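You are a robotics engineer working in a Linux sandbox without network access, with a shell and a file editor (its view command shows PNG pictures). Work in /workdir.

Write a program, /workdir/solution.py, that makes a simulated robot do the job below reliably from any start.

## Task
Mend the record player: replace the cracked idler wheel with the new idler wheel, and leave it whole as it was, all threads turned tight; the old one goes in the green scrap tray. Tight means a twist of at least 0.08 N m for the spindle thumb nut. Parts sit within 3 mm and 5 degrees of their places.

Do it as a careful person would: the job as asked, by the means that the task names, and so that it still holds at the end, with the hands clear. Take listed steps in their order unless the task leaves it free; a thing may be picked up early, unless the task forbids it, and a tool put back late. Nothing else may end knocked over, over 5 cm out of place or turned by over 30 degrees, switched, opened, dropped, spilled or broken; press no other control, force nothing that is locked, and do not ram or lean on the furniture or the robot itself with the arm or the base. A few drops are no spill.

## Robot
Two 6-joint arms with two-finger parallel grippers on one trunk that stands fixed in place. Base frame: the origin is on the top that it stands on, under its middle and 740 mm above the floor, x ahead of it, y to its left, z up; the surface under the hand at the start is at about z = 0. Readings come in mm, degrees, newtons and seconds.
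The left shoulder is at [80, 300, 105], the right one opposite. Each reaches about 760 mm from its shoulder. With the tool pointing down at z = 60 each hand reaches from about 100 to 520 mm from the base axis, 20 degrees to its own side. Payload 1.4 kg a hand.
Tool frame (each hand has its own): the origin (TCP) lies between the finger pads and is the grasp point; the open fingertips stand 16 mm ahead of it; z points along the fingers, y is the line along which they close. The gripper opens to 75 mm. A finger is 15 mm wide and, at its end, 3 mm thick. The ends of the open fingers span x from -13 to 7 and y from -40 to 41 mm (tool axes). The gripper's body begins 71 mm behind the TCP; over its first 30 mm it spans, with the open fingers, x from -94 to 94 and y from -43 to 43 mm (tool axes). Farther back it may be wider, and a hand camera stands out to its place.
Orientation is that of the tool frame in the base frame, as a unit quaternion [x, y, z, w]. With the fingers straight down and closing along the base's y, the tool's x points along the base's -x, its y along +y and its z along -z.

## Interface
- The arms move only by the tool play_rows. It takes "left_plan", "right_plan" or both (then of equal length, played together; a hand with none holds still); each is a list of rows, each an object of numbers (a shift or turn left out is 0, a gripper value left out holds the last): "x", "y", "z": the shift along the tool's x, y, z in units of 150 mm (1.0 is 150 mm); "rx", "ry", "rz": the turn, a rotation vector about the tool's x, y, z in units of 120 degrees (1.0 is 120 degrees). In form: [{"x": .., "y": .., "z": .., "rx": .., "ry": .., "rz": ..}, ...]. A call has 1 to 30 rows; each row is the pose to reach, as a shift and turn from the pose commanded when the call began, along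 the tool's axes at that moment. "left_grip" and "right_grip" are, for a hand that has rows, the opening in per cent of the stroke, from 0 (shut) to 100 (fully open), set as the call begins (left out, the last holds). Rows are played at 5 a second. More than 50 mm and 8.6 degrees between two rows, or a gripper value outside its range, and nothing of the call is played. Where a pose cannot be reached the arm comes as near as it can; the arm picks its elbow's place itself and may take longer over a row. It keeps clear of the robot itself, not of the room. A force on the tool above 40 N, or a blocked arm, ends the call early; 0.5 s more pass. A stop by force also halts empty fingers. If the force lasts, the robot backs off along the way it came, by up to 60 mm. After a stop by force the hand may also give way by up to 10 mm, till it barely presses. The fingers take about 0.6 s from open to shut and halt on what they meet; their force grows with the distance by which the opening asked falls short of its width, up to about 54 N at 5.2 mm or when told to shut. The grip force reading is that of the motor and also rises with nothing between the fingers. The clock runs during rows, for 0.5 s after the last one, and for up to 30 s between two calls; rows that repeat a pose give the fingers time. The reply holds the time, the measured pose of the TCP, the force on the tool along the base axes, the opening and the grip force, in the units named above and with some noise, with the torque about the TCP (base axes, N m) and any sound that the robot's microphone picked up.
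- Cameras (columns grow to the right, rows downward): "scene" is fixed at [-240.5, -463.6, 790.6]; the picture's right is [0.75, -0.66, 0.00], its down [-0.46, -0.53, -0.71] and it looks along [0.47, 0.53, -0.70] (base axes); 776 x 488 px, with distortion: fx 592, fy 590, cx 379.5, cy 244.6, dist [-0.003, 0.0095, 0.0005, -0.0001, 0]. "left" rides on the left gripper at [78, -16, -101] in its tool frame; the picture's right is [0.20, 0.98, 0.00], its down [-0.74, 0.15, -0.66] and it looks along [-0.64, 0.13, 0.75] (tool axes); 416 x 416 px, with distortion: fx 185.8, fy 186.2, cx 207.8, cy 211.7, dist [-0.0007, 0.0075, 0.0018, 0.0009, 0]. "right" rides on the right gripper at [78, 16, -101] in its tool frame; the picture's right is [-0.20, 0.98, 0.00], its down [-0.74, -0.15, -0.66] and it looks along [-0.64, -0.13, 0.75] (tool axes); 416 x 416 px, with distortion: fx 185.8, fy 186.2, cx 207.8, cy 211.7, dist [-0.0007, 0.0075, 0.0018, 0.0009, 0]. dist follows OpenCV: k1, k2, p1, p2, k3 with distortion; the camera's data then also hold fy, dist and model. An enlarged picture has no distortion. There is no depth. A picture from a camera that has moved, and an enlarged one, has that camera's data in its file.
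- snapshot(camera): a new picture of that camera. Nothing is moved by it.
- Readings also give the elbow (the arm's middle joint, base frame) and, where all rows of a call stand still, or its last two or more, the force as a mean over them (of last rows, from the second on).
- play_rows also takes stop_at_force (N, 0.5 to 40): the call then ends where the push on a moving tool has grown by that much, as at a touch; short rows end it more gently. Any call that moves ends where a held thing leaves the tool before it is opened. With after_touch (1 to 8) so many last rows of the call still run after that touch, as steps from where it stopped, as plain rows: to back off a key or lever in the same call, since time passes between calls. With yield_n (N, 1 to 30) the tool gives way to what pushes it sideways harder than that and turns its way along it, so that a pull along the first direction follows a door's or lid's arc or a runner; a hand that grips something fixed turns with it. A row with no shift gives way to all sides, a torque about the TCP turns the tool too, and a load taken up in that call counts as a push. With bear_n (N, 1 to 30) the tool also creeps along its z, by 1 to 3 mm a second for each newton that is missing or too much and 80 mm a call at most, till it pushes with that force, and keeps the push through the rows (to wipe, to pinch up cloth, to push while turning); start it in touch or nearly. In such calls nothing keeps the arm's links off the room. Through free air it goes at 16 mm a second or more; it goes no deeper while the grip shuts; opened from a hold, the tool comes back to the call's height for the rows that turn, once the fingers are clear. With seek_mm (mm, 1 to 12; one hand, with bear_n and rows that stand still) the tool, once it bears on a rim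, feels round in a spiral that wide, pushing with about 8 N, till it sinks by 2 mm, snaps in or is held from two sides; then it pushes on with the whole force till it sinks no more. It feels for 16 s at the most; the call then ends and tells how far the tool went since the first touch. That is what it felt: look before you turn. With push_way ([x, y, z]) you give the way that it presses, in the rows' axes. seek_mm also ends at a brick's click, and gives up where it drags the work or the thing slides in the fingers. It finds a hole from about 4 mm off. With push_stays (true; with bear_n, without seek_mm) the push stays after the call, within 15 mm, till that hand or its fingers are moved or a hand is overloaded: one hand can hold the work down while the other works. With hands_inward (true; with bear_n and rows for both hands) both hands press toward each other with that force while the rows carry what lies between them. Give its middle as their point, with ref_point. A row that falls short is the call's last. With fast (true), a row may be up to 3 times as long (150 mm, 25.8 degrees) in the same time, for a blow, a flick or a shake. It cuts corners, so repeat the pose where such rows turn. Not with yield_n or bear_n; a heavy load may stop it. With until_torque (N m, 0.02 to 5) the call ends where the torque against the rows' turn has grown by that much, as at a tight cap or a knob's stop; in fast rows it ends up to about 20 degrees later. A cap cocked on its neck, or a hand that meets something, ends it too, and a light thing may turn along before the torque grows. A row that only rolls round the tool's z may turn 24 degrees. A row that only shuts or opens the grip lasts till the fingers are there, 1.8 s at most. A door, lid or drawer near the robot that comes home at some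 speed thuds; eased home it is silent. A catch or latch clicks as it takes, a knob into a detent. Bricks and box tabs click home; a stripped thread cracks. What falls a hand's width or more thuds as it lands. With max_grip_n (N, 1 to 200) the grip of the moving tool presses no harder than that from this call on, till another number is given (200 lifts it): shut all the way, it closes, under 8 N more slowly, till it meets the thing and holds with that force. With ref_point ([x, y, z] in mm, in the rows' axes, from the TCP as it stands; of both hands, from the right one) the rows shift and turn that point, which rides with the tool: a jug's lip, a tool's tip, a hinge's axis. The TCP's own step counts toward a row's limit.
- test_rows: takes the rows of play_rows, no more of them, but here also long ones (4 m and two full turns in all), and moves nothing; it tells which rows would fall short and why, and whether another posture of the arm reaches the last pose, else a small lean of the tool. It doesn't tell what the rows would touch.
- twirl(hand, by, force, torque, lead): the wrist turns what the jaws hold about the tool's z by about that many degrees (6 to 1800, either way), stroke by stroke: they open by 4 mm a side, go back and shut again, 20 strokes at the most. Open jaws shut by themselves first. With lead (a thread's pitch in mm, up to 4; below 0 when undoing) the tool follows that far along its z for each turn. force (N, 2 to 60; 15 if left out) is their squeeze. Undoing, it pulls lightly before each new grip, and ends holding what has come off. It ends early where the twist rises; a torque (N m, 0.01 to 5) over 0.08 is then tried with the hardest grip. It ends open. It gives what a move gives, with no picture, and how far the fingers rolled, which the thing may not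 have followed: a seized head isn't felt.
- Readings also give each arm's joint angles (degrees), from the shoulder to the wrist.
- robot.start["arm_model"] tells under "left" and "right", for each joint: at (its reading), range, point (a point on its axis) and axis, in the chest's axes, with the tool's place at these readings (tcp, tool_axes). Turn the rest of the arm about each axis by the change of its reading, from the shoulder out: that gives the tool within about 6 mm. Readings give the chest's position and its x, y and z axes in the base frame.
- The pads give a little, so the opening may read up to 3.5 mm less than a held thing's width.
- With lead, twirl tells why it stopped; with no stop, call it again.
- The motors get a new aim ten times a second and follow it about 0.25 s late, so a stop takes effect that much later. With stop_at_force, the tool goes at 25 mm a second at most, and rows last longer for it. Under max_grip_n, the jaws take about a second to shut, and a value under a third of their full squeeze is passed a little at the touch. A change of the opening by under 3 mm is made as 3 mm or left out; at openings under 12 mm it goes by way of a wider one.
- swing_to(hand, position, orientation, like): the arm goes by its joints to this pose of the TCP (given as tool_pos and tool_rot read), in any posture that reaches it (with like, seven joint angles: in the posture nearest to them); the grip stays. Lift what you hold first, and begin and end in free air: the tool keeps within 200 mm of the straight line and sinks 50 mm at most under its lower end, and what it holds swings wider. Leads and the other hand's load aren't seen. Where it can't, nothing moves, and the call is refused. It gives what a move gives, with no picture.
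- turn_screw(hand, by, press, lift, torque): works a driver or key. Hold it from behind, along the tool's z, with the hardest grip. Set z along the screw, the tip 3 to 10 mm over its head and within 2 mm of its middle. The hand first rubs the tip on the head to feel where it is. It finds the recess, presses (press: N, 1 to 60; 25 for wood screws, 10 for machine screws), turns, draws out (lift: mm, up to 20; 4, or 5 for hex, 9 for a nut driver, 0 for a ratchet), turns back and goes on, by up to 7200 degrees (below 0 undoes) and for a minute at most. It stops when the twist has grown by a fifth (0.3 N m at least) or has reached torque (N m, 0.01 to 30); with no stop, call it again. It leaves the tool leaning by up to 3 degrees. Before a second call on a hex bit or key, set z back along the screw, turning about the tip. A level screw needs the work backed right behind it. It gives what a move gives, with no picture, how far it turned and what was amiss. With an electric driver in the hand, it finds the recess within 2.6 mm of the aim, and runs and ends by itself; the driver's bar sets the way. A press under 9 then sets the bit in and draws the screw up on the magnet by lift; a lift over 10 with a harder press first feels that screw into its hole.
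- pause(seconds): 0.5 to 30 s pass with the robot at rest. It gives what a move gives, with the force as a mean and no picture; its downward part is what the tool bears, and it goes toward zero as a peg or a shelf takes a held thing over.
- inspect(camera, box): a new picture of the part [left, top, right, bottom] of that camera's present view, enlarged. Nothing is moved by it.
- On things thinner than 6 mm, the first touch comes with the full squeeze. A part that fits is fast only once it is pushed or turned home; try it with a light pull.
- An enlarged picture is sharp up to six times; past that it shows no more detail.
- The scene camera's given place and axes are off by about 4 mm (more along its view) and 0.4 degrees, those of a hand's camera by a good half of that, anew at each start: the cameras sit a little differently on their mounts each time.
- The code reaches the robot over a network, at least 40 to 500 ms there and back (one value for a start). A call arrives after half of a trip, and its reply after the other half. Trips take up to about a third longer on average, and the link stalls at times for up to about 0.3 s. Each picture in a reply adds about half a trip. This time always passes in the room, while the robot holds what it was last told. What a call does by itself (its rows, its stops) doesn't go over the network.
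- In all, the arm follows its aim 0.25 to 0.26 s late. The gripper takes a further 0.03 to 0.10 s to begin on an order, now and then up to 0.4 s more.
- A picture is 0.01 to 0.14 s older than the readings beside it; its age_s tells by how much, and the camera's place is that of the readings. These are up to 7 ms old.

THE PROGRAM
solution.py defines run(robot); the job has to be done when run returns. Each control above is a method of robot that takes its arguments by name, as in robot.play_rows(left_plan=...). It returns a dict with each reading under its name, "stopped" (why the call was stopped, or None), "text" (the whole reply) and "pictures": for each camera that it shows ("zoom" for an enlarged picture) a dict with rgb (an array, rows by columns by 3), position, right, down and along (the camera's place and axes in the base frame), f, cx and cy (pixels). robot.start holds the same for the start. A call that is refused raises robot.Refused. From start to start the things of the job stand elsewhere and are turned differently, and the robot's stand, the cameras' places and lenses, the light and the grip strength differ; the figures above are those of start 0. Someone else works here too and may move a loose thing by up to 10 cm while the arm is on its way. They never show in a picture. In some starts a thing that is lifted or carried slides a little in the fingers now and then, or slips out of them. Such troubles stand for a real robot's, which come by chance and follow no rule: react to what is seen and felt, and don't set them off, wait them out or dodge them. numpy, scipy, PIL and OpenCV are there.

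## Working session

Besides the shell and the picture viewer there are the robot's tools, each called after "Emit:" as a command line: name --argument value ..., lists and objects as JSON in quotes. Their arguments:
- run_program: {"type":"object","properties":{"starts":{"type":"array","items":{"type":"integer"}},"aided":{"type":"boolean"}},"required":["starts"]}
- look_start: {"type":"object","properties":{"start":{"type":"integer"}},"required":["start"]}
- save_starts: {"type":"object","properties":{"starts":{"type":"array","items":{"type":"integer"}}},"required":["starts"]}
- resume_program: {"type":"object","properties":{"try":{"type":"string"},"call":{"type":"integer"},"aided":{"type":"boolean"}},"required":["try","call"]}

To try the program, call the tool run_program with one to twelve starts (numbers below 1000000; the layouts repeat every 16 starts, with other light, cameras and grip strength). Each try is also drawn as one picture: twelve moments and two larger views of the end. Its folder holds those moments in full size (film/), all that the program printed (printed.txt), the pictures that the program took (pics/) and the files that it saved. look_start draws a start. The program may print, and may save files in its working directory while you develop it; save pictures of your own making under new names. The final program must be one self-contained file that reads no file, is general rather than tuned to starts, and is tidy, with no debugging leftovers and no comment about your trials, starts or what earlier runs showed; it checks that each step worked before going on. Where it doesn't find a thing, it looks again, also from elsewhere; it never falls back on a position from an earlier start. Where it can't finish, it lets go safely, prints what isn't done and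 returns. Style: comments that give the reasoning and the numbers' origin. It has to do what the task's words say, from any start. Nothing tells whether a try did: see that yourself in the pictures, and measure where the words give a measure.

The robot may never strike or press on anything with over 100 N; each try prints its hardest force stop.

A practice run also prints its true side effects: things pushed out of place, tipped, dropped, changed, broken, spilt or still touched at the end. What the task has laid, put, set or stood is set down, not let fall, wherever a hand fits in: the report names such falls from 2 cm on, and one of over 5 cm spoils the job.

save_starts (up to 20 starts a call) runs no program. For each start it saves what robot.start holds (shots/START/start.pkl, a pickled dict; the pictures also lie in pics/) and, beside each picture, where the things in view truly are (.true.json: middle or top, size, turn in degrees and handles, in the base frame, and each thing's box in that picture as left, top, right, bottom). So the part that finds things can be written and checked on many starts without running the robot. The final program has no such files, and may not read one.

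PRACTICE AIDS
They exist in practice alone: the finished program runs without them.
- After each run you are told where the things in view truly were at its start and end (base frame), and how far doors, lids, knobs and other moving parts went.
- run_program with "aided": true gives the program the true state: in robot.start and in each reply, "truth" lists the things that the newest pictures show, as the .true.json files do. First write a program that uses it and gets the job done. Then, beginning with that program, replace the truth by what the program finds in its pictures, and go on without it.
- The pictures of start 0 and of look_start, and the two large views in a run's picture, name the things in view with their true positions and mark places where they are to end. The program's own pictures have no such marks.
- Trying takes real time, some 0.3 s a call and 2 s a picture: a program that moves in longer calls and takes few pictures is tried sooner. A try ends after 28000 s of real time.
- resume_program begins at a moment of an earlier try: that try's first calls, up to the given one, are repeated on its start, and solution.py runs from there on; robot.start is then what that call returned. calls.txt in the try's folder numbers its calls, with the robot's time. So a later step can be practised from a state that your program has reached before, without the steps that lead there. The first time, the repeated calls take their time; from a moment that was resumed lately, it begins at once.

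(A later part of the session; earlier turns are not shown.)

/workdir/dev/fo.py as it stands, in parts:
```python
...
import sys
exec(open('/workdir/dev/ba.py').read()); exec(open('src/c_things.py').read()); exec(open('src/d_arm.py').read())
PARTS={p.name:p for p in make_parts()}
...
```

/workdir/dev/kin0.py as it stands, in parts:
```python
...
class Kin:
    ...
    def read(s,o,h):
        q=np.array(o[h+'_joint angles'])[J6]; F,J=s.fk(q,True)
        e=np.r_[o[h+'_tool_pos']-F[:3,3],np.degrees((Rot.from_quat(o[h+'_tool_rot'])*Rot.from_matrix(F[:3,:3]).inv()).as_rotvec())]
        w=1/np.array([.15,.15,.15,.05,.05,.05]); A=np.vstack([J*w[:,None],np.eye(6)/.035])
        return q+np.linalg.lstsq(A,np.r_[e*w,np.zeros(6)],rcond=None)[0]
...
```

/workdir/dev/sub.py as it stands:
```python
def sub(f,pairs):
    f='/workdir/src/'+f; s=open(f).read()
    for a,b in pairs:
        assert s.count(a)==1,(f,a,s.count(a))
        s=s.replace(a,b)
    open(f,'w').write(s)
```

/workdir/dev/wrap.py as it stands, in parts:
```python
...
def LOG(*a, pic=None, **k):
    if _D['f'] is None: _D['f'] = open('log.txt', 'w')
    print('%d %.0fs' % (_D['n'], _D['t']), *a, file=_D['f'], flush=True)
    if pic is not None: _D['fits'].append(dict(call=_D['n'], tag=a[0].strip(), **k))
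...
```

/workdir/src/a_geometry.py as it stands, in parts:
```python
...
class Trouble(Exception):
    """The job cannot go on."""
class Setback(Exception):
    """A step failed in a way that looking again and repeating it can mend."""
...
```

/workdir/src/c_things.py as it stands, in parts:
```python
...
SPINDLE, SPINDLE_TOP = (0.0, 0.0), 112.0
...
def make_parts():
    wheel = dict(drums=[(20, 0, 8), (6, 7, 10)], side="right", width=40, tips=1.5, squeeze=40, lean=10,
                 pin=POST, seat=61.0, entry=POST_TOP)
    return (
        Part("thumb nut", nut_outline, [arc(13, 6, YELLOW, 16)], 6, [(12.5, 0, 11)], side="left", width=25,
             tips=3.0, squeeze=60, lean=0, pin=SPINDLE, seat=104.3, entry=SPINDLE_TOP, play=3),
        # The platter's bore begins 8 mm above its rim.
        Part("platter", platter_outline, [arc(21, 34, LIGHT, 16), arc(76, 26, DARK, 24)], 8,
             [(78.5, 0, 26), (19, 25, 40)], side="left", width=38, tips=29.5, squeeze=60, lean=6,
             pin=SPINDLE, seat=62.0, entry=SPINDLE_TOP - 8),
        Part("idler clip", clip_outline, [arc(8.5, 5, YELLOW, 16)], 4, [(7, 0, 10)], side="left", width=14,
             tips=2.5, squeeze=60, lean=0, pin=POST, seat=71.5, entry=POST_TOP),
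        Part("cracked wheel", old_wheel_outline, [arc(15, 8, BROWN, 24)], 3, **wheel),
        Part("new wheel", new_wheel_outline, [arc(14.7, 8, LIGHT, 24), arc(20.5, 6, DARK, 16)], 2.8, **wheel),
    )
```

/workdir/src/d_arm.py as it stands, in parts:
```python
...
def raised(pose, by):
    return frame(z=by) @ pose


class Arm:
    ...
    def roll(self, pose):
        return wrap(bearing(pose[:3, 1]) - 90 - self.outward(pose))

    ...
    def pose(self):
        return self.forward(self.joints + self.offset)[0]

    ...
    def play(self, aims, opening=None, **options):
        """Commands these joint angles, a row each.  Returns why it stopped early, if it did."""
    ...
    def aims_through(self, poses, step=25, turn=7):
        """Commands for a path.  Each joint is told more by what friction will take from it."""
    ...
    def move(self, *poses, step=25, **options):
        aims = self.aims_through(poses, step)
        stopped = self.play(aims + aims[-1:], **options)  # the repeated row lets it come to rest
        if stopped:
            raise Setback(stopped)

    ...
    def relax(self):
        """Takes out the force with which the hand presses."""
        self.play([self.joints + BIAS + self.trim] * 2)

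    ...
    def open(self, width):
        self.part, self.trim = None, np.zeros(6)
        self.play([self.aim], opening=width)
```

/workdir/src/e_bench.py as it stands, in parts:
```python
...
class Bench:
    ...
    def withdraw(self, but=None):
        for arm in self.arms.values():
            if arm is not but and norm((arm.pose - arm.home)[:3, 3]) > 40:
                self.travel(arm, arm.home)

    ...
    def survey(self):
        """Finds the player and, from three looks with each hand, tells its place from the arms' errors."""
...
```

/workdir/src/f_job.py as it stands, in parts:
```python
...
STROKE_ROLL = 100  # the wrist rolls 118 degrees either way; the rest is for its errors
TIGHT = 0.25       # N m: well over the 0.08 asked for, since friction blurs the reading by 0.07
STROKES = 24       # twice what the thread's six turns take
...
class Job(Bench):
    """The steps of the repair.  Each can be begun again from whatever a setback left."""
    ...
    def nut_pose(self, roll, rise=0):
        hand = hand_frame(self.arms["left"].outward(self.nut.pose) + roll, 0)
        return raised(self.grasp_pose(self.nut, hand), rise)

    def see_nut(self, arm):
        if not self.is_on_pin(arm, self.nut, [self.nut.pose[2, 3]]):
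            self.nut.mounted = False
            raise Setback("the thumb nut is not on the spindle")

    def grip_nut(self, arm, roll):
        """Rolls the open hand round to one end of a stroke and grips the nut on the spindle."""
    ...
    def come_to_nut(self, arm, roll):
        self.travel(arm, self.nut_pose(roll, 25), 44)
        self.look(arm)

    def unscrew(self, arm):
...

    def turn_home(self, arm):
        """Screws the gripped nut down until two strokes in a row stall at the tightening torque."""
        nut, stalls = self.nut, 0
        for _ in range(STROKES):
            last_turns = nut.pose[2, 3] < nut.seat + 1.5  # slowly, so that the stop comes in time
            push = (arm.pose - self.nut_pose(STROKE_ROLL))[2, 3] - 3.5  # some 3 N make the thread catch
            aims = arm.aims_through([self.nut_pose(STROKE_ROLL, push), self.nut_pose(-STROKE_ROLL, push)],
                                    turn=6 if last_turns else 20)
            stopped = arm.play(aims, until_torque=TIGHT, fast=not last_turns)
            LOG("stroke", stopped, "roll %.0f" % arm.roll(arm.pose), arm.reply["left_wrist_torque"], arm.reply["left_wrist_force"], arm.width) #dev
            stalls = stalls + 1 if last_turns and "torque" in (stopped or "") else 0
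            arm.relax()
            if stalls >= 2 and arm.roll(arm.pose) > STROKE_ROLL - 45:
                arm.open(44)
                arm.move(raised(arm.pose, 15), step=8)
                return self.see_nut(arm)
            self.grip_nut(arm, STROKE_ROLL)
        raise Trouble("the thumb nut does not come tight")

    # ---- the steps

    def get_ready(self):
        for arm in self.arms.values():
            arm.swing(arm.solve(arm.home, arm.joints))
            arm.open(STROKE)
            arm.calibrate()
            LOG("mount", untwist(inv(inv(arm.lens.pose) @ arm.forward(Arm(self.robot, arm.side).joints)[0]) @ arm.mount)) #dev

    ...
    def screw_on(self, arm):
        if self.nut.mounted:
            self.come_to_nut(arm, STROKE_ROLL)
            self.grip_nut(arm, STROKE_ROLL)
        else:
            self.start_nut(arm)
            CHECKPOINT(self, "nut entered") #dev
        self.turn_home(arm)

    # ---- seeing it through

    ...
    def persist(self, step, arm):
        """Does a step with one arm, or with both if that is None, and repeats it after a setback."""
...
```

```bash
cd /workdir && cat src/e_bench.py
```

```text
# ------------------------------------------------------------- what is where on the bench

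GOOD_FIT = 0.6  # a right fit meets 80 to 100 % of the edges in view, a wrong one under half
LOOK_HEIGHT = 155  # of the TCP: the fingers clear the player, and the wrist is still upright
# Places to look from when a thing is not where it was, for each hand.
TOURS = {"left": [(240, 90), (250, 230), (270, 330), (160, 130), (330, 40), (200, -20), (380, 220)],
         "right": [(160, -170), (260, -170), (90, -120), (210, -30), (220, 60), (330, -100), (270, -290)]}


class Bench:
    """Keeps track of the player, its parts and the tray, and looks for them."""

    def __init__(self, robot):
        self.robot = robot
        self.arms = {side: Arm(robot, side) for side in ("left", "right")}
        self.nut, self.platter, self.clip, self.old_wheel, self.new_wheel = self.parts = make_parts()
        self.player = Thing("record player", 190, self.player_outline,
                            border(DECK_X, DECK_Y, DECK_Z, LIGHT, 12), 5, PLAYER_SOLIDS)
        self.player.pose = frame(x=2000)  # in nobody's way until it is found
        self.player_seen = self.player_missed = False
        for part in self.parts[:4]:
            part.pose, part.mounted = self.on_pin(part, part.seat), True
        self.spindle = Thing("spindle", 8, spindle_outline, [arc(3, 0, -YELLOW, 12)], 1.5, [])
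        a, b = TRAY_HALF
        walls = [Solid.box((x - 1, x + 1), (1 - b, b - 1), (1, TRAY_TOP - 1)) for x in (2 - a, a - 2)] + \
                [Solid.box((1 - a, a - 1), (y - 1, y + 1), (1, TRAY_TOP - 1)) for y in (2 - b, b - 2)]
        self.tray = Thing("scrap tray", 66, tray_outline, border((-a, a), (-b, b), 15, GREEN, 10), 9, walls)
        self.tray.freedom = (10, 10, 3, 0.1, 0.1, 10)  # its rim alone tells no slope

    # ---- the model

    def player_outline(self, eye):
        edges = deck_outline(eye)
        for part in (self.platter, self.old_wheel, self.new_wheel):
            if part.mounted:
                place = np.array([*part.pin, part.seat])
                shift = np.vstack([place, np.zeros((3, 3))])
                edges += [arcs + shift for arcs in part.outline(eye - place)]
        return edges

    def on_pin(self, part, height, yaw=0):
        return self.player.pose @ frame(*part.pin, height, yaw - bearing(self.player.pose[:3, 0]))

    def is_over_pin(self, part, pose, within):
        return norm((pose - self.on_pin(part, 0))[:2, 3]) < within

    def is_in_tray(self, part):
        x, y, z = apply(inv(self.tray.pose), part.pose[:3, 3])
        return abs(x) < TRAY_HALF[0] - 10 and abs(y) < TRAY_HALF[1] - 10 and z < TRAY_TOP

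    def place_player(self, pose):
        """What is on the player goes along with it."""
        for part in self.parts:
            if part.pose is not None and part.pose[2, 3] > DECK_Z - 10:
                part.pose = pose @ inv(self.player.pose) @ part.pose
        self.player.pose, self.player_seen = pose, True

    def solids(self, but=None):
        return [solid.moved(thing.pose) for thing in (self.player, self.tray, *self.parts)
                if thing.pose is not None and thing is not but for solid in thing.solids]

    def obstacles(self, but=None):
        # The leaflet stands behind the player and behind all that lies about, and leans back by over
        # 30 degrees; that room is left to it.
        foot = max([apply(self.player.pose, PLAYER_SOLIDS[0].corners)[:, 0].max() + 10] +
                   [part.pose[0, 3] + part.radius + 3 for part in self.parts if part.pose is not None])
        leaflet = Solid([(foot + x, y, z) for x, z in ((0, 0), (155, 270), (300, 0)) for y in (-320, 350)])
        return self.solids(but) + STAND_SOLIDS + [leaflet]

    def blockers(self, arm, view, but=None):
        """All that can hide an edge from a hand's camera, in that camera's frame."""
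        in_hand = hand_solids(max(arm.width, arm.part.width) if arm.part else arm.width)
        if arm.part and arm.part is not but:
            in_hand += [solid.moved(arm.hold) for solid in arm.part.solids]
        return [solid.moved(arm.mount) for solid in in_hand] + [solid.moved(view) for solid in self.solids(but)]

    def resting_places(self, thing, places):
        """These places, each at the height of the surface that is there."""
        places = places * [1, 1, 0]
        if not isinstance(thing, Part):
            return places
        if thing is self.platter and thing.mounted:
            return places + [0, 0, thing.seat]
        tops = [(self.player, DECK_X, DECK_Y, DECK_Z)]
        if self.tray.pose is not None:
            tops.append((self.tray, (-TRAY_HALF[0], TRAY_HALF[0]), (-TRAY_HALF[1], TRAY_HALF[1]), TRAY_FLOOR))
        for support, xs, ys, z in tops:
            x, y, _ = apply(inv(support.pose), places).T
            places[(x > xs[0]) & (x < xs[1]) & (y > ys[0]) & (y < ys[1]), 2] = z
        for part, radius, top in ((self.old_wheel, 20, 8), (self.new_wheel, 20, 8), (self.platter, 78, 26),
                                  (self.platter, 19, 40)):
            if part is not thing and part.pose is not None:
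                over = norm(places[:, :2] - part.pose[:2, 3], axis=1) < radius
                places[over, 2] = np.maximum(places[over, 2], part.pose[2, 3] + top)
        return places

    # ---- moving about

    @staticmethod
    def clearance(points, poses, obstacles):
        """How near to any obstacle these points come, which ride with the tool."""
        points = np.vstack([apply(pose, points) for pose in poses])
        # What lies wholly below the hand is what it works on, not something in its way.
        return min((solid.distance(points).min() for solid in obstacles
                    if solid.corners[:, 2].max() > points[:, 2].min() - 2), default=np.inf)

    @staticmethod
    def turns(arm, pose_for):
        """The poses pose_for(yaw) that the wrist can roll to, each with a small cost for that."""
        outward = arm.outward(pose_for(0))
        return [(abs(roll) / 60, pose_for(outward + roll)) for roll in range(-100, 101, 10)]

    def best_pose(self, arm, choices, opening, but=None):
        """Of these pairs of cost and pose, the pose with the most room for its cost, or None."""
        points, obstacles, ranked = hand_points(opening), self.obstacles(but), []
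        for cost, pose in choices:
            room = self.clearance(points, [pose, raised(pose, 25)], obstacles)
            if room > 0:
                ranked.append((cost - min(room, 12), pose))  # more room than 12 mm is no gain
        for margin in (10, 3):  # for what the readings are off by, and what later looks will correct
            for _, pose in sorted(ranked, key=lambda choice: choice[0]):
                above = raised(pose, np.clip(LOOK_HEIGHT - pose[2, 3], 0, 30))
                if arm.reaches(pose) and arm.gets_through([*self.way(arm, above, opening), pose], margin):
                    LOG("  turn %.0f slope %.0f" % (arm.roll(pose), 180 - slope(pose)), "room %.1f" % -_, margin) #dev
                    return pose
        return None

    def way(self, arm, goal, opening):
        """The corners of a way to a pose, no higher than needed, so that a slip is a short fall."""
        start, points = arm.pose, hand_points(max(arm.width, opening))
        if arm.part:
            underside = [ring(radius, 0, np.linspace(0, 360, int(radius) + 2))
                         for radius in np.arange(arm.part.radius, 0, -5)]
            points = np.vstack([points, apply(arm.hold, np.vstack(underside))])
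        # The arm stretches and folds only at bearings that pass the trunk by 15 cm.
        detour = [arm.swung(end, 72) for end in (start, goal)
                  if abs(arm.outward(end)) > 78 and norm((start - goal)[:2, 3]) > 60]
        obstacles = self.obstacles()
        for height in np.r_[np.arange(max(start[2, 3], goal[2, 3]), 170, 8), 172]:
            corners = [raised(pose, height - pose[2, 3]) for pose in (start, *detour, goal)]
            level = corners[:1] + [pose for leg in zip(corners, corners[1:]) for pose in arm.between(*leg, step=12)]
            if self.clearance(points, [raised(pose, -9) for pose in level], obstacles) > 3:
                break
        return [corner for corner in corners if min(norm(arm.gap(corner, end)) for end in (start, goal)) > 1] + [goal]

    def travel(self, arm, goal, opening=None):
        arm.move(*self.way(arm, goal, opening or 0), opening=opening)

    def withdraw(self, but=None):
        for arm in self.arms.values():
            if arm is not but and norm((arm.pose - arm.home)[:3, 3]) > 40:
                self.travel(arm, arm.home)

    def look_from(self, arm, place):
        """Takes the camera over a place, or as near as is comfortable; False if the arm cannot."""
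        foot, place = arm.pivots[0, :2], arm.swung(frame(*place), 76)[:2, 3]
        radius = norm(place - foot)
        place = foot + (place - foot) * np.clip(radius, 175, 410) / radius
        lean = 15 if radius > 340 else 0  # far out, the wrist cannot hold the hand upright
        height = max(LOOK_HEIGHT, SPINDLE_TOP + 12 + arm.hold[2, 3]) if arm.part else LOOK_HEIGHT
        pose = self.best_pose(arm, self.turns(arm, lambda yaw: frame(*place, height) @ hand_frame(yaw, lean)), STROKE)
        if pose is not None:
            self.travel(arm, pose, None if arm.part else STROKE)
        return pose is not None

    # ---- seeing

    def fit_player(self, arm, picture, guess, rough):
        """Refines the player's pose in the camera's frame.  Returns it, and how well it fits."""
        blockers = self.blockers(arm, guess @ inv(self.player.pose))
        spread = (15, 15, 15, 4, 4, 4) if rough else (3, 3, 3, 0.7, 0.7, 0.7)
        # A wide search can catch on the wrong one of parallel edges, so a narrow one competes.
        seen, share = max((fit(picture, guess, self.player.outline, blockers, spread, reaches)
                           for reaches in ((16, 12, 8, 5, 3, 3), (8, 5, 3, 3), (4, 3, 2.5))), key=lambda found: found[1])
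        # The platter fits at any yaw, so the deck has to bear the pose out by itself.
        blockers = self.blockers(arm, seen @ inv(self.player.pose))
        deck = fit(picture, seen, deck_outline, blockers, (0.3,) * 3 + (0.1,) * 3, (5,))[1]
        LOG("  player", arm.side, "share %.2f %.2f" % (share, deck), untwist(inv(arm.mount) @ guess @ inv(seen) @ arm.mount), pic=picture, T=seen, mount=arm.mount, w=arm.width, state=[p.mounted for p in self.parts], held=arm.part and arm.part.name, hold=arm.hold) #dev
        # The leaflet shows the player too, but upright and on the bench there is only the real one.
        pose = inv(arm.view) @ seen
        return seen, min(share, deck) if slope(pose) < 12 and abs(pose[2, 3]) < 35 else 0

    def player_guesses(self, arm, picture):
        """Poses in the camera's frame at which the player may be."""
        below, yaws = arm.pose[:3, 3] * [1, 1, 0], self.yaws_of(self.player)
        if not self.platter.mounted:
            yield arm.view @ self.player.pose
            yield from (arm.view @ pose for pose, _ in scan(picture, arm.view, self.player, grid(below, 140, 4), yaws))
            return
        # The round platter is found whatever the yaw, and with it the arm's errors; that leaves only the yaw.
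        in_hand = [solid.moved(arm.mount) for solid in hand_solids(arm.width)]
        for hub, _ in scan(picture, arm.view, self.platter, grid(below + [0, 0, self.platter.seat], 160, 4)):
            seen, share = fit(picture, arm.view @ hub, platter_outline, in_hand, (15, 15, 15, 4, 4, 0.01),
                              (20, 16, 12, 8, 5, 3, 3))
            view = seen @ frame(z=-self.platter.seat)
            if share > 0.5:  # the nut hides a part of the hub
                yield from (view @ pose for pose, _ in scan(picture, view, self.player, np.zeros((1, 3)), yaws))

    def find_player(self, arm):
        """Returns the tool's true pose in the player's frame, from wherever that was found."""
        for place in self.lookouts(self.platter if self.platter.mounted else self.player, arm):
            if self.look_from(arm, place):
                picture = arm.picture()
                seen, share = max((self.fit_player(arm, picture, guess, rough=True)
                                   for guess in self.player_guesses(arm, picture)),
                                  key=lambda found: found[1], default=(None, 0))
                if share > GOOD_FIT:
                    self.player_missed = False
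                    return inv(seen) @ arm.mount
        raise Trouble("the record player is not to be found")

    def survey(self):
        """Finds the player and, from three looks with each hand, tells its place from the arms' errors."""
        looks = []
        self.withdraw()

        def misfit(unknown):
            offsets = dict(zip(self.arms.values(), unknown[3:].reshape(2, 6)))
            gaps = [arm.gap(arm.forward(joints + offsets[arm])[0], frame(*unknown[:2], 0, unknown[2]) @ tool)
                    for arm, joints, tool in looks]
            # A look is good to 1 mm and 0.4 degrees; the joints are off by some 2 degrees.
            return np.r_[np.ravel(gaps / np.array([1] * 3 + [0.4] * 3)), unknown[3:] / 2]

        for side, rolls, lean in (("left", (70, -70), 0), ("right", (-55, 45), 15)):
            arm = self.arms[side]
            for roll in (None, *rolls):
                if roll is None:
                    tool = self.find_player(arm)
                    over = frame(*arm.pose[:2, 3], LOOK_HEIGHT)
                else:
                    self.travel(arm, over @ hand_frame(arm.outward(over) + roll, lean))
                    seen, share = self.fit_player(arm, arm.picture(), arm.view @ self.player.pose, rough=True)
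                    if share <= GOOD_FIT:
                        continue
                    tool = inv(seen) @ arm.mount
                looks.append((arm, arm.joints, tool))
                rough = arm.pose @ inv(tool)
                solved = least_squares(misfit, np.r_[rough[:2, 3], bearing(rough[:3, 0]), np.zeros(12)])
                self.place_player(frame(*solved.x[:2], 0, solved.x[2]))
                arm.is_really_at(self.player.pose @ tool)
                LOG("survey", solved.x, "worst %.1f" % np.abs(solved.fun).max()) #dev
            self.travel(arm, arm.home)
        if np.abs(solved.fun).max() > 6:
            raise Setback("the record player moved between the looks")
        for arm, offset in zip(self.arms.values(), solved.x[3:].reshape(2, 6)):
            arm.offset = arm.surveyed = offset

    def regain_player(self, arm):
        """Looks for the player anew."""
        tool = self.find_player(arm)
        pose = arm.pose @ inv(tool)
        moved = untwist(inv(self.player.pose) @ pose)
        # Up to 6 mm and 2 degrees may be the arm's own error; beyond that the player was moved.
        if norm(moved[:2]) > 6 or abs(moved[5]) > 2:
            self.place_player(frame(*pose[:2, 3], 0, bearing(pose[:3, 0])))
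        arm.is_really_at(self.player.pose @ tool)

    def look(self, arm):
        """Corrects the arm's pose by the player."""
        picture = arm.picture()
        for rough in (False, True):
            seen, share = self.fit_player(arm, picture, arm.view @ self.player.pose, rough)
            if share > GOOD_FIT + 0.15 * rough:  # the freer the fit, the better it has to be
                return arm.is_really_at(self.player.pose @ inv(seen) @ arm.mount)
        self.player_missed = True
        raise Setback("the record player is not where it was")

    def measure(self, arm, thing, guess, spread, search):
        """Fits a thing in an enlarged picture, within `search` mm of a guess.  Its pose, or None."""
        picture = arm.picture(apply(guess, (0, 0, 5)), thing.radius + search + 4)
        pixel_mm = apply(arm.view, guess[:3, 3])[2] / picture.focal[0]
        blockers = self.blockers(arm, arm.view, but=thing)
        starts = [guess]
        for pose, _ in scan(picture, arm.view, thing, grid(guess[:3, 3], search, max(1, thing.gap / 4)),
                            [bearing(guess[:3, 0])])[:1]:
            starts.append(frame(*(pose - guess)[:3, 3]) @ guess)
        reaches = np.maximum(np.array([3, 2, 1.3, 1, 1]) * max(1, thing.radius / 25) / pixel_mm, 3)
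        # An outline is true to 0.1 mm however large the picture, so enlarging must not outweigh the guess.
        spread = np.multiply(spread, pixel_mm / 0.4)
        seen, share = max((fit(picture, arm.view @ start, thing.outline, blockers, spread, reaches)
                           for start in starts), key=lambda found: found[1])
        pose = inv(arm.view) @ seen
        LOG("  measure", thing.name, "share %.2f" % share, arm.gap(guess, pose), pic=picture, T=seen, mount=arm.mount, w=arm.width, name=thing.name, view=arm.view, held=arm.part is thing) #dev
        return pose if share > GOOD_FIT else None

    def locate(self, arm, thing, search=12):
        """Measures a resting thing anew.  False if it is not there."""
        on_player = thing.pose[2, 3] > DECK_Z - 10
        if on_player:
            self.look(arm)
        spread = (10, 10, 0.2, 0.1, 0.1, 0.01) if on_player else thing.freedom
        pose = self.measure(arm, thing, thing.pose, spread, search)
        if pose is not None:
            # It lies flat at a known height, so what the picture adds to that is the arm's error.
            thing.pose = frame(*pose[:2, 3], thing.pose[2, 3], bearing(pose[:3, 0]))
            arm.is_really_at(thing.pose @ inv(pose) @ arm.pose)
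        return pose is not None

    def is_on_pin(self, arm, part, heights):
        """Looks for a part on its pin, near each of these heights, and measures how high it sits."""
        self.look(arm)
        for height in heights:
            pose = self.measure(arm, part, self.on_pin(part, height), (part.play, part.play, 5, 0.3, 0.3, 0.01), 1)
            if pose is not None and self.is_over_pin(part, pose, 3) and part.seat - 2 < pose[2, 3] < part.entry:
                part.pose, part.mounted = self.on_pin(part, pose[2, 3]), True
                return True
        return False

    def find_spindle(self, arm):
        """A look goes mostly by the platter, which has a millimetre of play; the tip itself is exact."""
        self.look(arm)
        pose = self.measure(arm, self.spindle, self.player.pose @ frame(*SPINDLE, SPINDLE_TOP), (3, 3) + (0.01,) * 4, 2)
        if pose is not None:
            self.nut.pin = apply(inv(self.player.pose), pose[:3, 3])[:2]
        LOG("spindle", self.nut.pin) #dev

    def check_hold(self, arm):
        """Measures how the part now lies in the fingers, where it may have slid."""
        part = arm.part
        pose = self.measure(arm, part, arm.pose @ arm.hold, (1, 1, 1, 1, 1, 0.01), 8)
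        if pose is not None:
            arm.hold = inv(arm.pose) @ pose
            LOG("  hold", (inv(arm.hold))[:3, 3], "slope %.1f" % slope(pose)) #dev
        return pose is not None

    def scene_guesses(self, thing):
        """Where the fixed camera sees something like it."""
        lens = Picture(self.robot.start["pictures"]["scene"])
        places = grid((220, 0, 0), 400, max(2.5, thing.gap / 2))
        places = places[(places[:, 0] > -40) & (places[:, 0] < 460)]
        pixels = lens.pixels(apply(inv(lens.pose), places))
        box = np.r_[pixels.min(0).clip(0), np.minimum(pixels.max(0), lens.size)]
        picture = Picture(self.robot.inspect(camera="scene", box=box.tolist())["pictures"]["zoom"])
        found = scan(picture, inv(picture.pose), thing, self.resting_places(thing, places), self.yaws_of(thing))
        LOG("  scene", thing.name, [(p[:3, 3].round(), round(float(s), 2)) for p, s in found]) #dev
        return [pose[:3, 3] for pose, score in found if score > 0.6]

    def yaws_of(self, thing):
        if thing is self.tray:
            return range(0, 180, 15)
        if thing is self.player:
            return bearing(thing.pose[:3, 0]) + np.arange(-36, 37, 3) if self.player_seen else range(0, 360, 2)
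        return [0 if thing.pose is None else bearing(thing.pose[:3, 0])]

    def lookouts(self, thing, arm):
        """Places to look from: where it last was, where the fixed camera has it, then all about."""
        if thing.pose is not None and self.player_seen:
            yield thing.pose[:3, 3]
        yield from self.scene_guesses(thing)
        yield from (np.array([x, y, 0]) for x, y in TOURS[arm.side])

    def find(self, arm, thing):
        """Searches for a loose thing until a close look confirms it."""
        for place in self.lookouts(thing, arm):
            if not self.look_from(arm, place):
                continue
            places = self.resting_places(thing, grid(place, 160, max(1.5, thing.gap / 2)))
            found = scan(arm.picture(), arm.view, thing, places, self.yaws_of(thing))
            LOG("  find", thing.name, place, [(p[:3, 3].round(), round(float(s), 2)) for p, s in found]) #dev
            for guess, score in found:
                pose = self.measure(arm, thing, guess, thing.freedom, 6) if score > 0.45 else None
                if pose is None:
                    continue
                pose = frame(*pose[:2, 3], guess[2, 3], bearing(pose[:3, 0]))
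                # The spindle's brass boss looks much like the clip, but that place is taken.
                if all(solid.distance(apply(pose, (0, 0, 5))) > 0 for solid in self.solids(but=thing)):
                    thing.pose = pose
                    return
        raise Trouble(f"the {thing.name} is not to be found")
```

```bash
cd /workdir && cp -r src src_022 && cat > /tmp/e.py <<'EOF'
exec(open('/workdir/dev/sub.py').read())
s=open('/workdir/src/f_job.py').read()
a=s.index("    def turn_home(self, arm):"); b=s.index("    # ---- the steps")
new='''    def stroke(self, arm, feeling):
        """Turns the gripped nut down by one stroke.  Returns after how many degrees it stalled, if it did.

        On a seated nut the pads slip from knurl to knurl, 45 degrees apart, and bear a twist only on the
        way up each.  So the twist is read at rest after every 18 degrees, and not left to a torque stop."""
        push = (arm.pose - self.nut_pose(STROKE_ROLL))[2, 3] - 3.5  # some 3 N make the thread catch
        aims = arm.aims_through([self.nut_pose(STROKE_ROLL, push), self.nut_pose(-STROKE_ROLL, push)], turn=20)
        for piece in [aims[:2], *([aim] for aim in aims[2:])] if feeling else [aims]:
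            stopped = arm.play(piece, fast=True)
            LOG("stroke", stopped, "roll %.0f" % arm.roll(arm.pose), "twist %.2f" % arm.reply["left_wrist_torque"][2], arm.width) #dev
            if arm.reply[arm.side + "_wrist_torque"][2] > TIGHT:
                return STROKE_ROLL - arm.roll(arm.pose)
            if stopped:
                break
        return None

    def turn_home(self, arm):
        """Screws the gripped nut down until it stalls, and from a fresh grip stalls again at once."""
        nut, stalled = self.nut, False
        for _ in range(STROKES):
            stall = self.stroke(arm, feeling=stalled or nut.pose[2, 3] < nut.seat + 1.2)
            arm.relax()
            if stalled and stall is not None and stall < 60:
                return True
            stalled = stall is not None
            self.grip_nut(arm, STROKE_ROLL)
        return False

'''
s=s[:a]+new+s[b:]
open('/workdir/src/f_job.py','w').write(s)
sub('f_job.py',[('''        self.turn_home(arm)

''','''        tight = self.turn_home(arm)
        arm.open(44)
        arm.move(raised(arm.pose, 15), step=8)
        self.see_nut(arm)
        LOG("nut ends at %.2f" % self.nut.pose[2, 3], tight) #dev
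        if self.nut.pose[2, 3] > self.nut.seat + 2.5:  # it is cocked, or has not caught the thread
            self.unscrew(arm)
            raise Setback("the thumb nut does not go home")
        if not tight:
            raise Trouble("the thumb nut does not come tight")

'''),
("TIGHT = 0.25       # N m: well over the 0.08 asked for, since friction blurs the reading by 0.07",
 "TIGHT = 0.25       # N m: the 0.08 asked for, and what friction and noise add to the reading at most")])
sub('c_things.py',[("tips=3.0, squeeze=60, lean=0, pin=SPINDLE, seat=104.3","tips=3.0, squeeze=40, lean=0, pin=SPINDLE, seat=104.3")])
EOF
python3 /tmp/e.py && sh dev/mk.sh && grep -n "squeeze" src_019/c_things.py; ls runs | grep 022; grep -n "SETBACK" runs/022_start27/log.txt
```

```text
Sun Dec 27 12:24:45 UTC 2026
98:    def __init__(self, name, outline, marks, gap, drums, *, side, width, tips, squeeze, lean, pin, seat, entry,
107:        self.squeeze = squeeze  # N
117:    wheel = dict(drums=[(20, 0, 8), (6, 7, 10)], side="right", width=40, tips=1.5, squeeze=40, lean=10,
121:             tips=3.0, squeeze=25, lean=0, pin=SPINDLE, seat=104.3, entry=SPINDLE_TOP, play=3),
124:             [(78.5, 0, 26), (19, 25, 40)], side="left", width=38, tips=29.5, squeeze=60, lean=6,
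127:             tips=2.5, squeeze=60, lean=0, pin=POST, seat=71.5, entry=POST_TOP),
022_start17
022_start2
022_start20
022_start24
022_start26
022_start27
022_start28
022_start29
022_start30
022_start31
022_start6
022_start7
176:235 275s SETBACK the hand does not get to the new wheel
```

```bash
cd /workdir && n=$(grep -n "SETBACK" runs/022_start27/log.txt | head -1 | cut -d: -f1); sed -n "$((n-26)),$((n+14))p" runs/022_start27/log.txt | cut -c1-190
```

```text
192 241s   player right share 0.97 0.95 [-0.01 -0.03 -0.05  0.06 -0.09 -0.03]
193 241s   measure cracked wheel share 1.00 [ 0.02  0.08  0.01 -0.01 -0.   -0.  ]
193 241s   hold [ 1.89 -1.57 18.94]
194 243s lifted 28.4 of 28.5
195 243s   turn -30 slope 10 room 11.5 10
197 248s   measure scrap tray share 0.85 [-4.13  5.3  -1.3  -0.01  0.02 -0.26]
198 248s   measure cracked wheel share 1.00 [-0.33  0.07  0.25 -0.23  0.42 -0.  ]
198 248s   hold [ 1.8  -1.34 18.68] slope 1.2
200 251s press 6.5 behind 5.4 load z 2.9 None [-1.5, 2.6, 10.2]
204 254s   measure cracked wheel share 1.00 [-0.39 -0.25 -1.02 -0.45  1.04  0.  ]
204 254s === CHECKPOINT 6
205 254s   scene new wheel [(array([  60., -152.,    0.]), 0.98), (array([ 218., -392.,    0.]), 0.57), (array([ 2., 28.,  0.]), 0.41)]
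206 254s   turn 0 slope 0 room 12.0 10
208 260s   find new wheel [  60.  -152.5    0. ] [(array([  70., -156.,    0.]), 0.96), (array([  5., -16.,   0.]), 0.27), (array([  73., -190.,    0.]), 0.27)]
209 260s   measure new wheel share 0.99 [-2.57 -0.55  3.3  -0.18 -0.06  0.  ]
223 260s   turn -21 slope 10 room 4.7 10
225 267s   measure new wheel share 1.00 [-2.3   1.88  3.7  -0.36 -0.04 -0.  ]
227 269s   measure new wheel share 1.00 [ 0.02  0.21  0.39 -0.17  0.07 -0.  ]
229 270s   measure new wheel share 1.00 [ 0.45  0.65 -0.25  0.04 -0.08 -0.  ]
229 270s reach [ 0.73  3.15  0.    0.77 -0.29  0.28]
231 272s   measure new wheel share 1.00 [-0.7   0.57 -0.12  0.13 -0.06  0.  ]
231 272s reach [-1.69 -0.01 -3.91 -0.14  0.57 -0.55]
233 274s   measure new wheel share 1.00 [ 0.1   0.1  -0.02 -0.02  0.05  0.  ]
233 274s reach [-1.35 -0.51 -3.83 -0.14  0.49  0.11]
235 275s   measure new wheel share 1.00 [ 0.13  0.14 -0.2   0.02  0.04  0.  ]
235 275s reach [-1.01 -0.75 -4.07 -0.2   0.33  0.12]
235 275s SETBACK the hand does not get to the new wheel
240 280s   turn 0 slope 0 room 12.0 10
242 282s   find new wheel [  65.63 -152.48    0.  ] [(array([  69., -154.,    0.]), 0.96), (array([  71., -189.,    0.]), 0.28), (array([152., -67.,  58.]), 0.26)]
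243 282s   measure new wheel share 1.00 [-1.94 -0.58  2.89 -0.62  0.16  0.  ]
289 282s   turn -20 slope 5 room 0.7 10
291 293s   measure new wheel share 1.00 [ 0.17  1.72  3.08 -0.96  0.2  -0.  ]
293 294s   measure new wheel share 1.00 [-0.83 -0.18  0.37 -0.4   0.11 -0.  ]
295 296s   measure new wheel share 1.00 [-1.37  0.18  0.17 -0.06  0.07 -0.  ]
295 296s reach [-1.08  1.44  1.68  0.49 -0.11 -0.03]
297 298s   measure new wheel share 1.00 [-0.   -0.07 -0.06 -0.05  0.03 -0.  ]
297 298s reach [ 0.4  -0.4  -0.8   0.1  -0.02 -0.03]
298 300s shut new wheel 39.0
299 300s   measure new wheel share 0.99 [-0.12  0.03 -0.11  0.03  0.05  0.  ]
299 300s   hold [ 0.35  1.08 19.13]
300 302s lifted 16.1 of 15.0
```

```bash
cd /workdir && cat > dev/x6.py <<'EOF'
def _run(robot):
    job=Job(robot); job.get_ready(); job.survey(); arm=job.arms['left']; nut=job.nut
    job.come_to_nut(arm,-100)
    for k in range(5):
        job.grip_nut(arm,-100); arm.play(arm.aims_through([job.nut_pose(100,.5)],turn=20),fast=True)
    arm.relax(); arm.open(44); arm.move(raised(arm.pose,20))
    job.persist(job.screw_on,arm); job.withdraw(); print("done")
EOF
sh dev/mk.sh - 0 dev/x6.py; cat dev/mk.sh; cat dev/wrap.py
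```

```text
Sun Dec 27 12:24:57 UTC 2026
# usage: mk.sh [RUN CALL [experiment.py]] | mk.sh final
cd /workdir
if [ "$1" = final ]; then cat src/[a-z]_*.py | grep -v '#dev$' > solution.py
else cat src/[a-z]_*.py dev/wrap.py > solution.py
  if [ -n "$1" ] && [ "$1" != - ]; then echo "RESUME = ('$1', $2)" >> solution.py; else echo "RESUME = None" >> solution.py; fi
  if [ -n "$3" ]; then cat dev/$3 >> solution.py; fi
fi
python3 -m py_compile solution.py; date


# ---------------------------------------------------------------- development wrapper
import pickle, traceback, copy
np.set_printoptions(precision=2, suppress=True, linewidth=250)
_D = dict(n=0, t=0, calls=[], fits=[], f=None)
def LOG(*a, pic=None, **k):
    if _D['f'] is None: _D['f'] = open('log.txt', 'w')
    print('%d %.0fs' % (_D['n'], _D['t']), *a, file=_D['f'], flush=True)
    if pic is not None: _D['fits'].append(dict(call=_D['n'], tag=a[0].strip(), **k))
def _state(job):
    return dict(arms={s: {k: (v.name if k == 'part' and v else v) for k, v in a.__dict__.items() if k not in ('robot', 'lens')} for s, a in job.arms.items()},
                things={t.name: {k: v for k, v in t.__dict__.items() if k not in ('outline', 'solids', 'marks') and k in ('pose', 'mounted', 'pin')} for t in (job.player, job.tray, *job.parts)},
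                job={k: v for k, v in job.__dict__.items() if isinstance(v, (int, float, bool, np.ndarray))})
def CHECKPOINT(job, tag):
    LOG('=== CHECKPOINT', tag)
    _D.setdefault('cp', {})[_D['n']] = (tag, copy.deepcopy(_state(job)))
class _Robot:
    def __init__(s, r, start): s.r = r; s.start = start; s.Refused = r.Refused
    def __getattr__(s, name):
        def call(**k):
            o = getattr(s.r, name)(**k); _D['n'] += 1; _D['t'] = o.get('time_s', _D['t']); _D['calls'].append((name, k, o))
            odd = [l for l in o['text'].split('\n') if l.strip() and not l.startswith(('left_', 'right_', 'chest', 'time_s', 'left joints', 'right joints'))] if name not in ('inspect', 'test_rows') else []
            if odd: LOG('!!', name, odd)
            return o
        return call
_run = run
def run(robot):
    try:
        if RESUME is None:
            _D['calls'].append(('start', {}, robot.start)); _run(_Robot(robot, robot.start))
        else:
            old = pickle.load(open('/workdir/runs/%s/log.pkl' % RESUME[0], 'rb')); n = RESUME[1]
            _D['n'] = n; _D['calls'] = old['calls'][:n + 1]; _D['cp'] = {k: v for k, v in old['cp'].items() if k <= n}
            job = Job(_Robot(robot, old['calls'][0][2])); tag, st = old['cp'][n]
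            things = {t.name: t for t in (job.player, job.tray, *job.parts)}
            for k, v in st['things'].items(): things[k].__dict__.update({a.replace('seated', 'mounted'): b for a, b in v.items()})
            for k, v in st['arms'].items(): job.arms[k].__dict__.update(v); job.arms[k].part = things.get(v['part'])
            job.__dict__.update(st['job'])
            EXPERIMENT(job, tag)
    except Exception:
        LOG(traceback.format_exc()); print(traceback.format_exc()[-200:])
    finally:
        pickle.dump({k: v for k, v in _D.items() if k != 'f'}, open('log.pkl', 'wb'))
def EXPERIMENT(job, tag): job.mend(tag)cat: dev/dev/x6.py: No such file or directory
```

```bash
cd /workdir && sh dev/mk.sh - 0 x6.py; tail -8 solution.py
```

```text
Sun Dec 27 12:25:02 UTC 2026
RESUME = None
def _run(robot):
    job=Job(robot); job.get_ready(); job.survey(); arm=job.arms['left']; nut=job.nut
    job.come_to_nut(arm,-100)
    for k in range(5):
        job.grip_nut(arm,-100); arm.play(arm.aims_through([job.nut_pose(100,.5)],turn=20),fast=True)
    arm.relax(); arm.open(44); arm.move(raised(arm.pose,20))
    job.persist(job.screw_on,arm); job.withdraw(); print("done")
```

Emit:
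run_program --starts '[24,17,31,28,33,38]' --aided true

```text
start 24: the program ran to its end; ended at 185 s after 134 calls; force stops 0; side effects: none; picture: runs/024_start24/film.png
truly, at the start (base frame, mm): portable record player middle [220.0, 53.0, 56.0], turned -82.0 degrees; new idler wheel middle [48.0, -115.0, 5.0], turned -99.0 degrees; turntable platter middle [220.0, 85.0, 82.0], turned -82.0 degrees; spindle thumb nut middle [220.0, 85.0, 108.0], turned -82.0 degrees; scrap top [263.0, -175.0, 4.0], turned -90.0 degrees; tent card middle [428.0, -400.0, 25.0], turned -90.0 degrees; green scrap tray middle [263.0, -175.0, 11.0], turned -90.0 degrees; finished oil lamp middle [448.0, -520.0, 111.0], turned -120.0 degrees; shade ring middle [208.0, -390.0, 5.0], turned -70.0 degrees; leaflet middle [461.0, 79.0, 133.0], turned -88.0 degrees; china lamp font middle [178.0, -580.0, 48.0], turned -90.0 degrees
truly, at the end (base frame, mm): portable record player middle [220.0, 53.0, 56.0], turned -82.0 degrees; new idler wheel middle [48.0, -115.0, 5.0], turned -99.0 degrees; turntable platter middle [220.0, 85.0, 82.0], turned -82.0 degrees; spindle thumb nut middle [220.0, 85.0, 108.0], turned -82.0 degrees; scrap top [263.0, -175.0, 4.0], turned -90.0 degrees; shade ring middle [208.0, -390.0, 5.0], turned -70.0 degrees; green scrap tray middle [263.0, -175.0, 11.0], turned -90.0 degrees; tent card middle [428.0, -400.0, 25.0], turned -90.0 degrees; finished oil lamp middle [448.0, -520.0, 111.0], turned -120.0 degrees; leaflet middle [461.0, 79.0, 133.0], turned -88.0 degrees; china lamp font middle [178.0, -580.0, 48.0], turned -90.0 degrees
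done

start 17: the program ran to its end; ended at 214 s after 142 calls; force stops 0; side effects: none; picture: runs/024_start17/film.png
truly, at the start (base frame, mm): portable record player middle [224.0, 50.0, 56.0], turned -60.0 degrees; new idler wheel middle [36.0, -159.0, 5.0], turned -87.0 degrees; turntable platter middle [211.0, 80.0, 82.0], turned -60.0 degrees; spindle thumb nut middle [211.0, 80.0, 108.0], turned -60.0 degrees; scrap top [263.0, -175.0, 4.0], turned -90.0 degrees; tent card middle [428.0, -400.0, 25.0], turned -90.0 degrees; green scrap tray middle [263.0, -175.0, 11.0], turned -90.0 degrees; finished oil lamp middle [448.0, -520.0, 111.0], turned -120.0 degrees; shade ring middle [208.0, -390.0, 5.0], turned -70.0 degrees; leaflet middle [514.0, -49.0, 133.0], turned -84.0 degrees; china lamp font middle [178.0, -580.0, 48.0], turned -90.0 degrees; lamp burner middle [81.0, -446.0, 20.0], turned 50.0 degrees
truly, at the end (base frame, mm): portable record player middle [224.0, 50.0, 56.0], turned -60.0 degrees; new idler wheel middle [36.0, -159.0, 5.0], turned -87.0 degrees; turntable platter middle [211.0, 80.0, 82.0], turned -60.0 degrees; spindle thumb nut middle [211.0, 80.0, 108.0], turned -60.0 degrees; scrap top [263.0, -175.0, 4.0], turned -90.0 degrees; shade ring middle [208.0, -390.0, 5.0], turned -70.0 degrees; green scrap tray middle [263.0, -175.0, 11.0], turned -90.0 degrees; tent card middle [428.0, -400.0, 25.0], turned -90.0 degrees; lamp burner middle [81.0, -446.0, 20.0], turned 50.0 degrees; finished oil lamp middle [448.0, -520.0, 111.0], turned -120.0 degrees; china lamp font middle [178.0, -580.0, 48.0], turned -90.0 degrees; leaflet middle [514.0, -49.0, 133.0], turned -84.0 degrees
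done

start 31: the program ran to its end; ended at 228 s after 147 calls; force stops 0; side effects: none; picture: runs/024_start31/film.png
truly, at the start (base frame, mm): portable record player middle [219.0, 57.0, 56.0], turned -112.0 degrees; new idler wheel middle [166.0, -204.0, 5.0], turned -120.0 degrees; turntable platter middle [235.0, 85.0, 82.0], turned -112.0 degrees; spindle thumb nut middle [235.0, 85.0, 108.0], turned -112.0 degrees; scrap top [263.0, -175.0, 4.0], turned -90.0 degrees; tent card middle [428.0, -400.0, 25.0], turned -90.0 degrees; green scrap tray middle [263.0, -175.0, 11.0], turned -90.0 degrees; finished oil lamp middle [448.0, -520.0, 111.0], turned -120.0 degrees; shade ring middle [208.0, -390.0, 5.0], turned -70.0 degrees; leaflet middle [512.0, 39.0, 133.0], turned -93.0 degrees; china lamp font middle [178.0, -580.0, 48.0], turned -90.0 degrees; lamp burner middle [81.0, -446.0, 20.0], turned 50.0 degrees
truly, at the end (base frame, mm): portable record player middle [219.0, 57.0, 56.0], turned -112.0 degrees; new idler wheel middle [166.0, -204.0, 5.0], turned -120.0 degrees; turntable platter middle [235.0, 85.0, 82.0], turned -112.0 degrees; spindle thumb nut middle [235.0, 85.0, 108.0], turned -112.0 degrees; scrap top [263.0, -175.0, 4.0], turned -90.0 degrees; shade ring middle [208.0, -390.0, 5.0], turned -70.0 degrees; green scrap tray middle [263.0, -175.0, 11.0], turned -90.0 degrees; tent card middle [428.0, -400.0, 25.0], turned -90.0 degrees; finished oil lamp middle [448.0, -520.0, 111.0], turned -120.0 degrees; china lamp font middle [178.0, -580.0, 48.0], turned -90.0 degrees; leaflet middle [512.0, 39.0, 133.0], turned -93.0 degrees
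done

start 28: the program ran to its end; ended at 213 s after 155 calls; force stops 0; side effects: none; picture: runs/024_start28/film.png
truly, at the start (base frame, mm): portable record player middle [293.0, 57.0, 56.0], turned -90.0 degrees; new idler wheel middle [129.0, -124.0, 5.0], turned -94.0 degrees; turntable platter middle [297.0, 89.0, 82.0], turned -90.0 degrees; spindle thumb nut middle [297.0, 89.0, 108.0], turned -90.0 degrees; scrap top [263.0, -175.0, 4.0], turned -90.0 degrees; tent card middle [428.0, -400.0, 25.0], turned -90.0 degrees; green scrap tray middle [263.0, -175.0, 11.0], turned -90.0 degrees; finished oil lamp middle [448.0, -520.0, 111.0], turned -120.0 degrees; shade ring middle [208.0, -390.0, 5.0], turned -70.0 degrees; leaflet middle [537.0, 85.0, 133.0], turned -91.0 degrees
truly, at the end (base frame, mm): portable record player middle [293.0, 57.0, 56.0], turned -90.0 degrees; new idler wheel middle [129.0, -124.0, 5.0], turned -94.0 degrees; turntable platter middle [297.0, 89.0, 82.0], turned -90.0 degrees; spindle thumb nut middle [297.0, 89.0, 108.0], turned -90.0 degrees; scrap top [263.0, -175.0, 4.0], turned -90.0 degrees; shade ring middle [208.0, -390.0, 5.0], turned -70.0 degrees; green scrap tray middle [263.0, -175.0, 11.0], turned -90.0 degrees; tent card middle [428.0, -400.0, 25.0], turned -90.0 degrees; finished oil lamp middle [448.0, -520.0, 111.0], turned -120.0 degrees; china lamp font middle [178.0, -580.0, 48.0], turned -90.0 degrees; leaflet middle [537.0, 85.0, 133.0], turned -91.0 degrees
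done

start 33: the program ran to its end; ended at 42 s after 23 calls; force stops 0; side effects: none; picture: runs/024_start33/film.png
truly, at the start (base frame, mm): portable record player middle [224.0, 50.0, 56.0], turned -60.0 degrees; new idler wheel middle [36.0, -159.0, 5.0], turned -87.0 degrees; turntable platter middle [211.0, 80.0, 82.0], turned -60.0 degrees; spindle thumb nut middle [211.0, 80.0, 108.0], turned -60.0 degrees; scrap top [263.0, -175.0, 4.0], turned -90.0 degrees; tent card middle [428.0, -400.0, 25.0], turned -90.0 degrees; green scrap tray middle [263.0, -175.0, 11.0], turned -90.0 degrees; finished oil lamp middle [448.0, -520.0, 111.0], turned -120.0 degrees; shade ring middle [208.0, -390.0, 5.0], turned -70.0 degrees; leaflet middle [514.0, -49.0, 133.0], turned -84.0 degrees; china lamp font middle [178.0, -580.0, 48.0], turned -90.0 degrees; lamp burner middle [81.0, -446.0, 20.0], turned 50.0 degrees
truly, at the end (base frame, mm): portable record player middle [224.0, 50.0, 56.0], turned -60.0 degrees; new idler wheel middle [36.0, -159.0, 5.0], turned -87.0 degrees; turntable platter middle [211.0, 80.0, 82.0], turned -60.0 degrees; spindle thumb nut middle [211.0, 80.0, 108.0], turned -60.0 degrees; scrap top [263.0, -175.0, 4.0], turned -90.0 degrees; shade ring middle [208.0, -390.0, 5.0], turned -70.0 degrees; green scrap tray middle [263.0, -175.0, 11.0], turned -90.0 degrees; tent card middle [428.0, -400.0, 25.0], turned -90.0 degrees; lamp burner middle [81.0, -446.0, 20.0], turned 50.0 degrees; finished oil lamp middle [448.0, -520.0, 111.0], turned -120.0 degrees; china lamp font middle [178.0, -580.0, 48.0], turned -90.0 degrees; leaflet middle [514.0, -49.0, 133.0], turned -84.0 degrees
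                    ~~~~~~~~~~^^
  File "solution.py", line 939, in survey
    raise Setback("the record player moved between the looks")
<run_path>.Setback: the record player moved between the looks

start 38: the program ran to its end; ended at 219 s after 147 calls; force stops 0; side effects: none; picture: runs/024_start38/film.png
truly, at the start (base frame, mm): portable record player middle [270.0, 41.0, 56.0], turned -77.0 degrees; new idler wheel middle [157.0, -227.0, 5.0], turned -75.0 degrees; turntable platter middle [267.0, 73.0, 82.0], turned -77.0 degrees; spindle thumb nut middle [267.0, 73.0, 108.0], turned -77.0 degrees; scrap top [263.0, -175.0, 4.0], turned -90.0 degrees; tent card middle [428.0, -400.0, 25.0], turned -90.0 degrees; green scrap tray middle [263.0, -175.0, 11.0], turned -90.0 degrees; finished oil lamp middle [448.0, -520.0, 111.0], turned -120.0 degrees; shade ring middle [208.0, -390.0, 5.0], turned -70.0 degrees; leaflet middle [517.0, 42.0, 133.0], turned -90.0 degrees; china lamp font middle [178.0, -580.0, 48.0], turned -90.0 degrees; lamp burner middle [81.0, -446.0, 20.0], turned 50.0 degrees
truly, at the end (base frame, mm): portable record player middle [270.0, 41.0, 56.0], turned -77.0 degrees; new idler wheel middle [157.0, -227.0, 5.0], turned -75.0 degrees; turntable platter middle [267.0, 73.0, 82.0], turned -77.0 degrees; spindle thumb nut middle [267.0, 73.0, 108.0], turned -77.0 degrees; scrap top [263.0, -175.0, 4.0], turned -90.0 degrees; shade ring middle [208.0, -390.0, 5.0], turned -70.0 degrees; green scrap tray middle [263.0, -175.0, 11.0], turned -90.0 degrees; tent card middle [428.0, -400.0, 25.0], turned -90.0 degrees; lamp burner middle [81.0, -446.0, 20.0], turned 50.0 degrees; finished oil lamp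 middle [448.0, -520.0, 111.0], turned -120.0 degrees; china lamp font middle [178.0, -580.0, 48.0], turned -90.0 degrees; leaflet middle [517.0, 42.0, 133.0], turned -90.0 degrees
done
```

```bash
cd /workdir && cut -c1-200 runs/024_start33/log.txt | head -40
```

```text
3 2s mount [ 3.39  2.09 -4.88 -0.15  0.02  0.01]
6 4s mount [-1.48 -0.25  1.44 -0.01 -0.1  -0.06]
7 4s   scene platter [(array([208.,  68.,  62.]), 0.9), (array([208.,  84.,  62.]), 0.64), (array([  96., -276.,   62.]), 0.58)]
8 4s   turn 0 slope 0 room 12.0 10
10 9s   player left share 0.94 0.98 [-0.39  0.96 -0.34  0.78  0.31  0.21]
10 9s survey [188.86  83.92 -55.82  -0.     0.22   0.72   3.29  -0.66  -0.03   0.     0.     0.     0.     0.     0.  ] worst 1.6
12 13s   player left share 0.88 0.99 [ 3.66  5.62 -0.29  0.35 -0.97  0.55]
12 13s survey [195.06  84.72 -60.22  -0.     0.2    0.59   3.07  -0.17  -4.7    0.     0.     0.     0.     0.     0.  ] worst 2.3
14 18s   player left share 0.91 0.99 [ 0.31  0.18  0.92  1.02  0.25 -0.91]
14 18s survey [193.8   85.35 -59.9    0.     0.06   0.82   3.21  -0.24  -4.17   0.     0.     0.     0.     0.     0.  ] worst 2.1
16 24s   turn 0 slope 15 room 12.0 10
18 28s   player right share 0.79 0.93 [-0.22 -0.32 -1.05 -0.73  0.45 -0.43]
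18 28s   player right share 0.79 0.93 [-0.26 -0.31 -1.09 -0.76  0.49 -0.42]
18 28s survey [197.54  85.39 -58.98  -0.75   0.48   0.35   3.25  -0.24  -4.01   2.31   0.58  -0.52   0.21  -1.17   1.1 ] worst 2.0
20 32s   player right share 0.61 0.79 [-3.32 -1.53  1.46 -0.8   3.73  0.76]
20 32s survey [197.57  84.28 -58.77  -0.67   0.68   0.12   3.28  -0.25  -3.74   1.25   1.15  -1.33   1.06  -3.12   0.42] worst 4.8
22 37s   player right share 0.94 0.93 [-1.21  3.68 -0.25  3.55  2.11 -0.47]
22 37s survey [198.95  84.8  -58.37  -1.     0.75   0.05   3.28  -0.25  -3.68   1.46   1.23  -1.46   0.98  -2.38   0.29] worst 6.6
23 42s Traceback (most recent call last):
  File "solution.py", line 1554, in run
    _D['calls'].append(('start', {}, robot.start)); _run(_Robot(robot, robot.start))
                                                    ~~~~^^^^^^^^^^^^^^^^^^^^^^^^^^^^
  File "solution.py", line 1571, in _run
    job=Job(robot); job.get_ready(); job.survey(); arm=job.arms['left']; nut=job.nut
                                     ~~~~~~~~~~^^
  File "solution.py", line 939, in survey
    raise Setback("the record player moved between the looks")
<run_path>.Setback: the record player moved between the looks
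```

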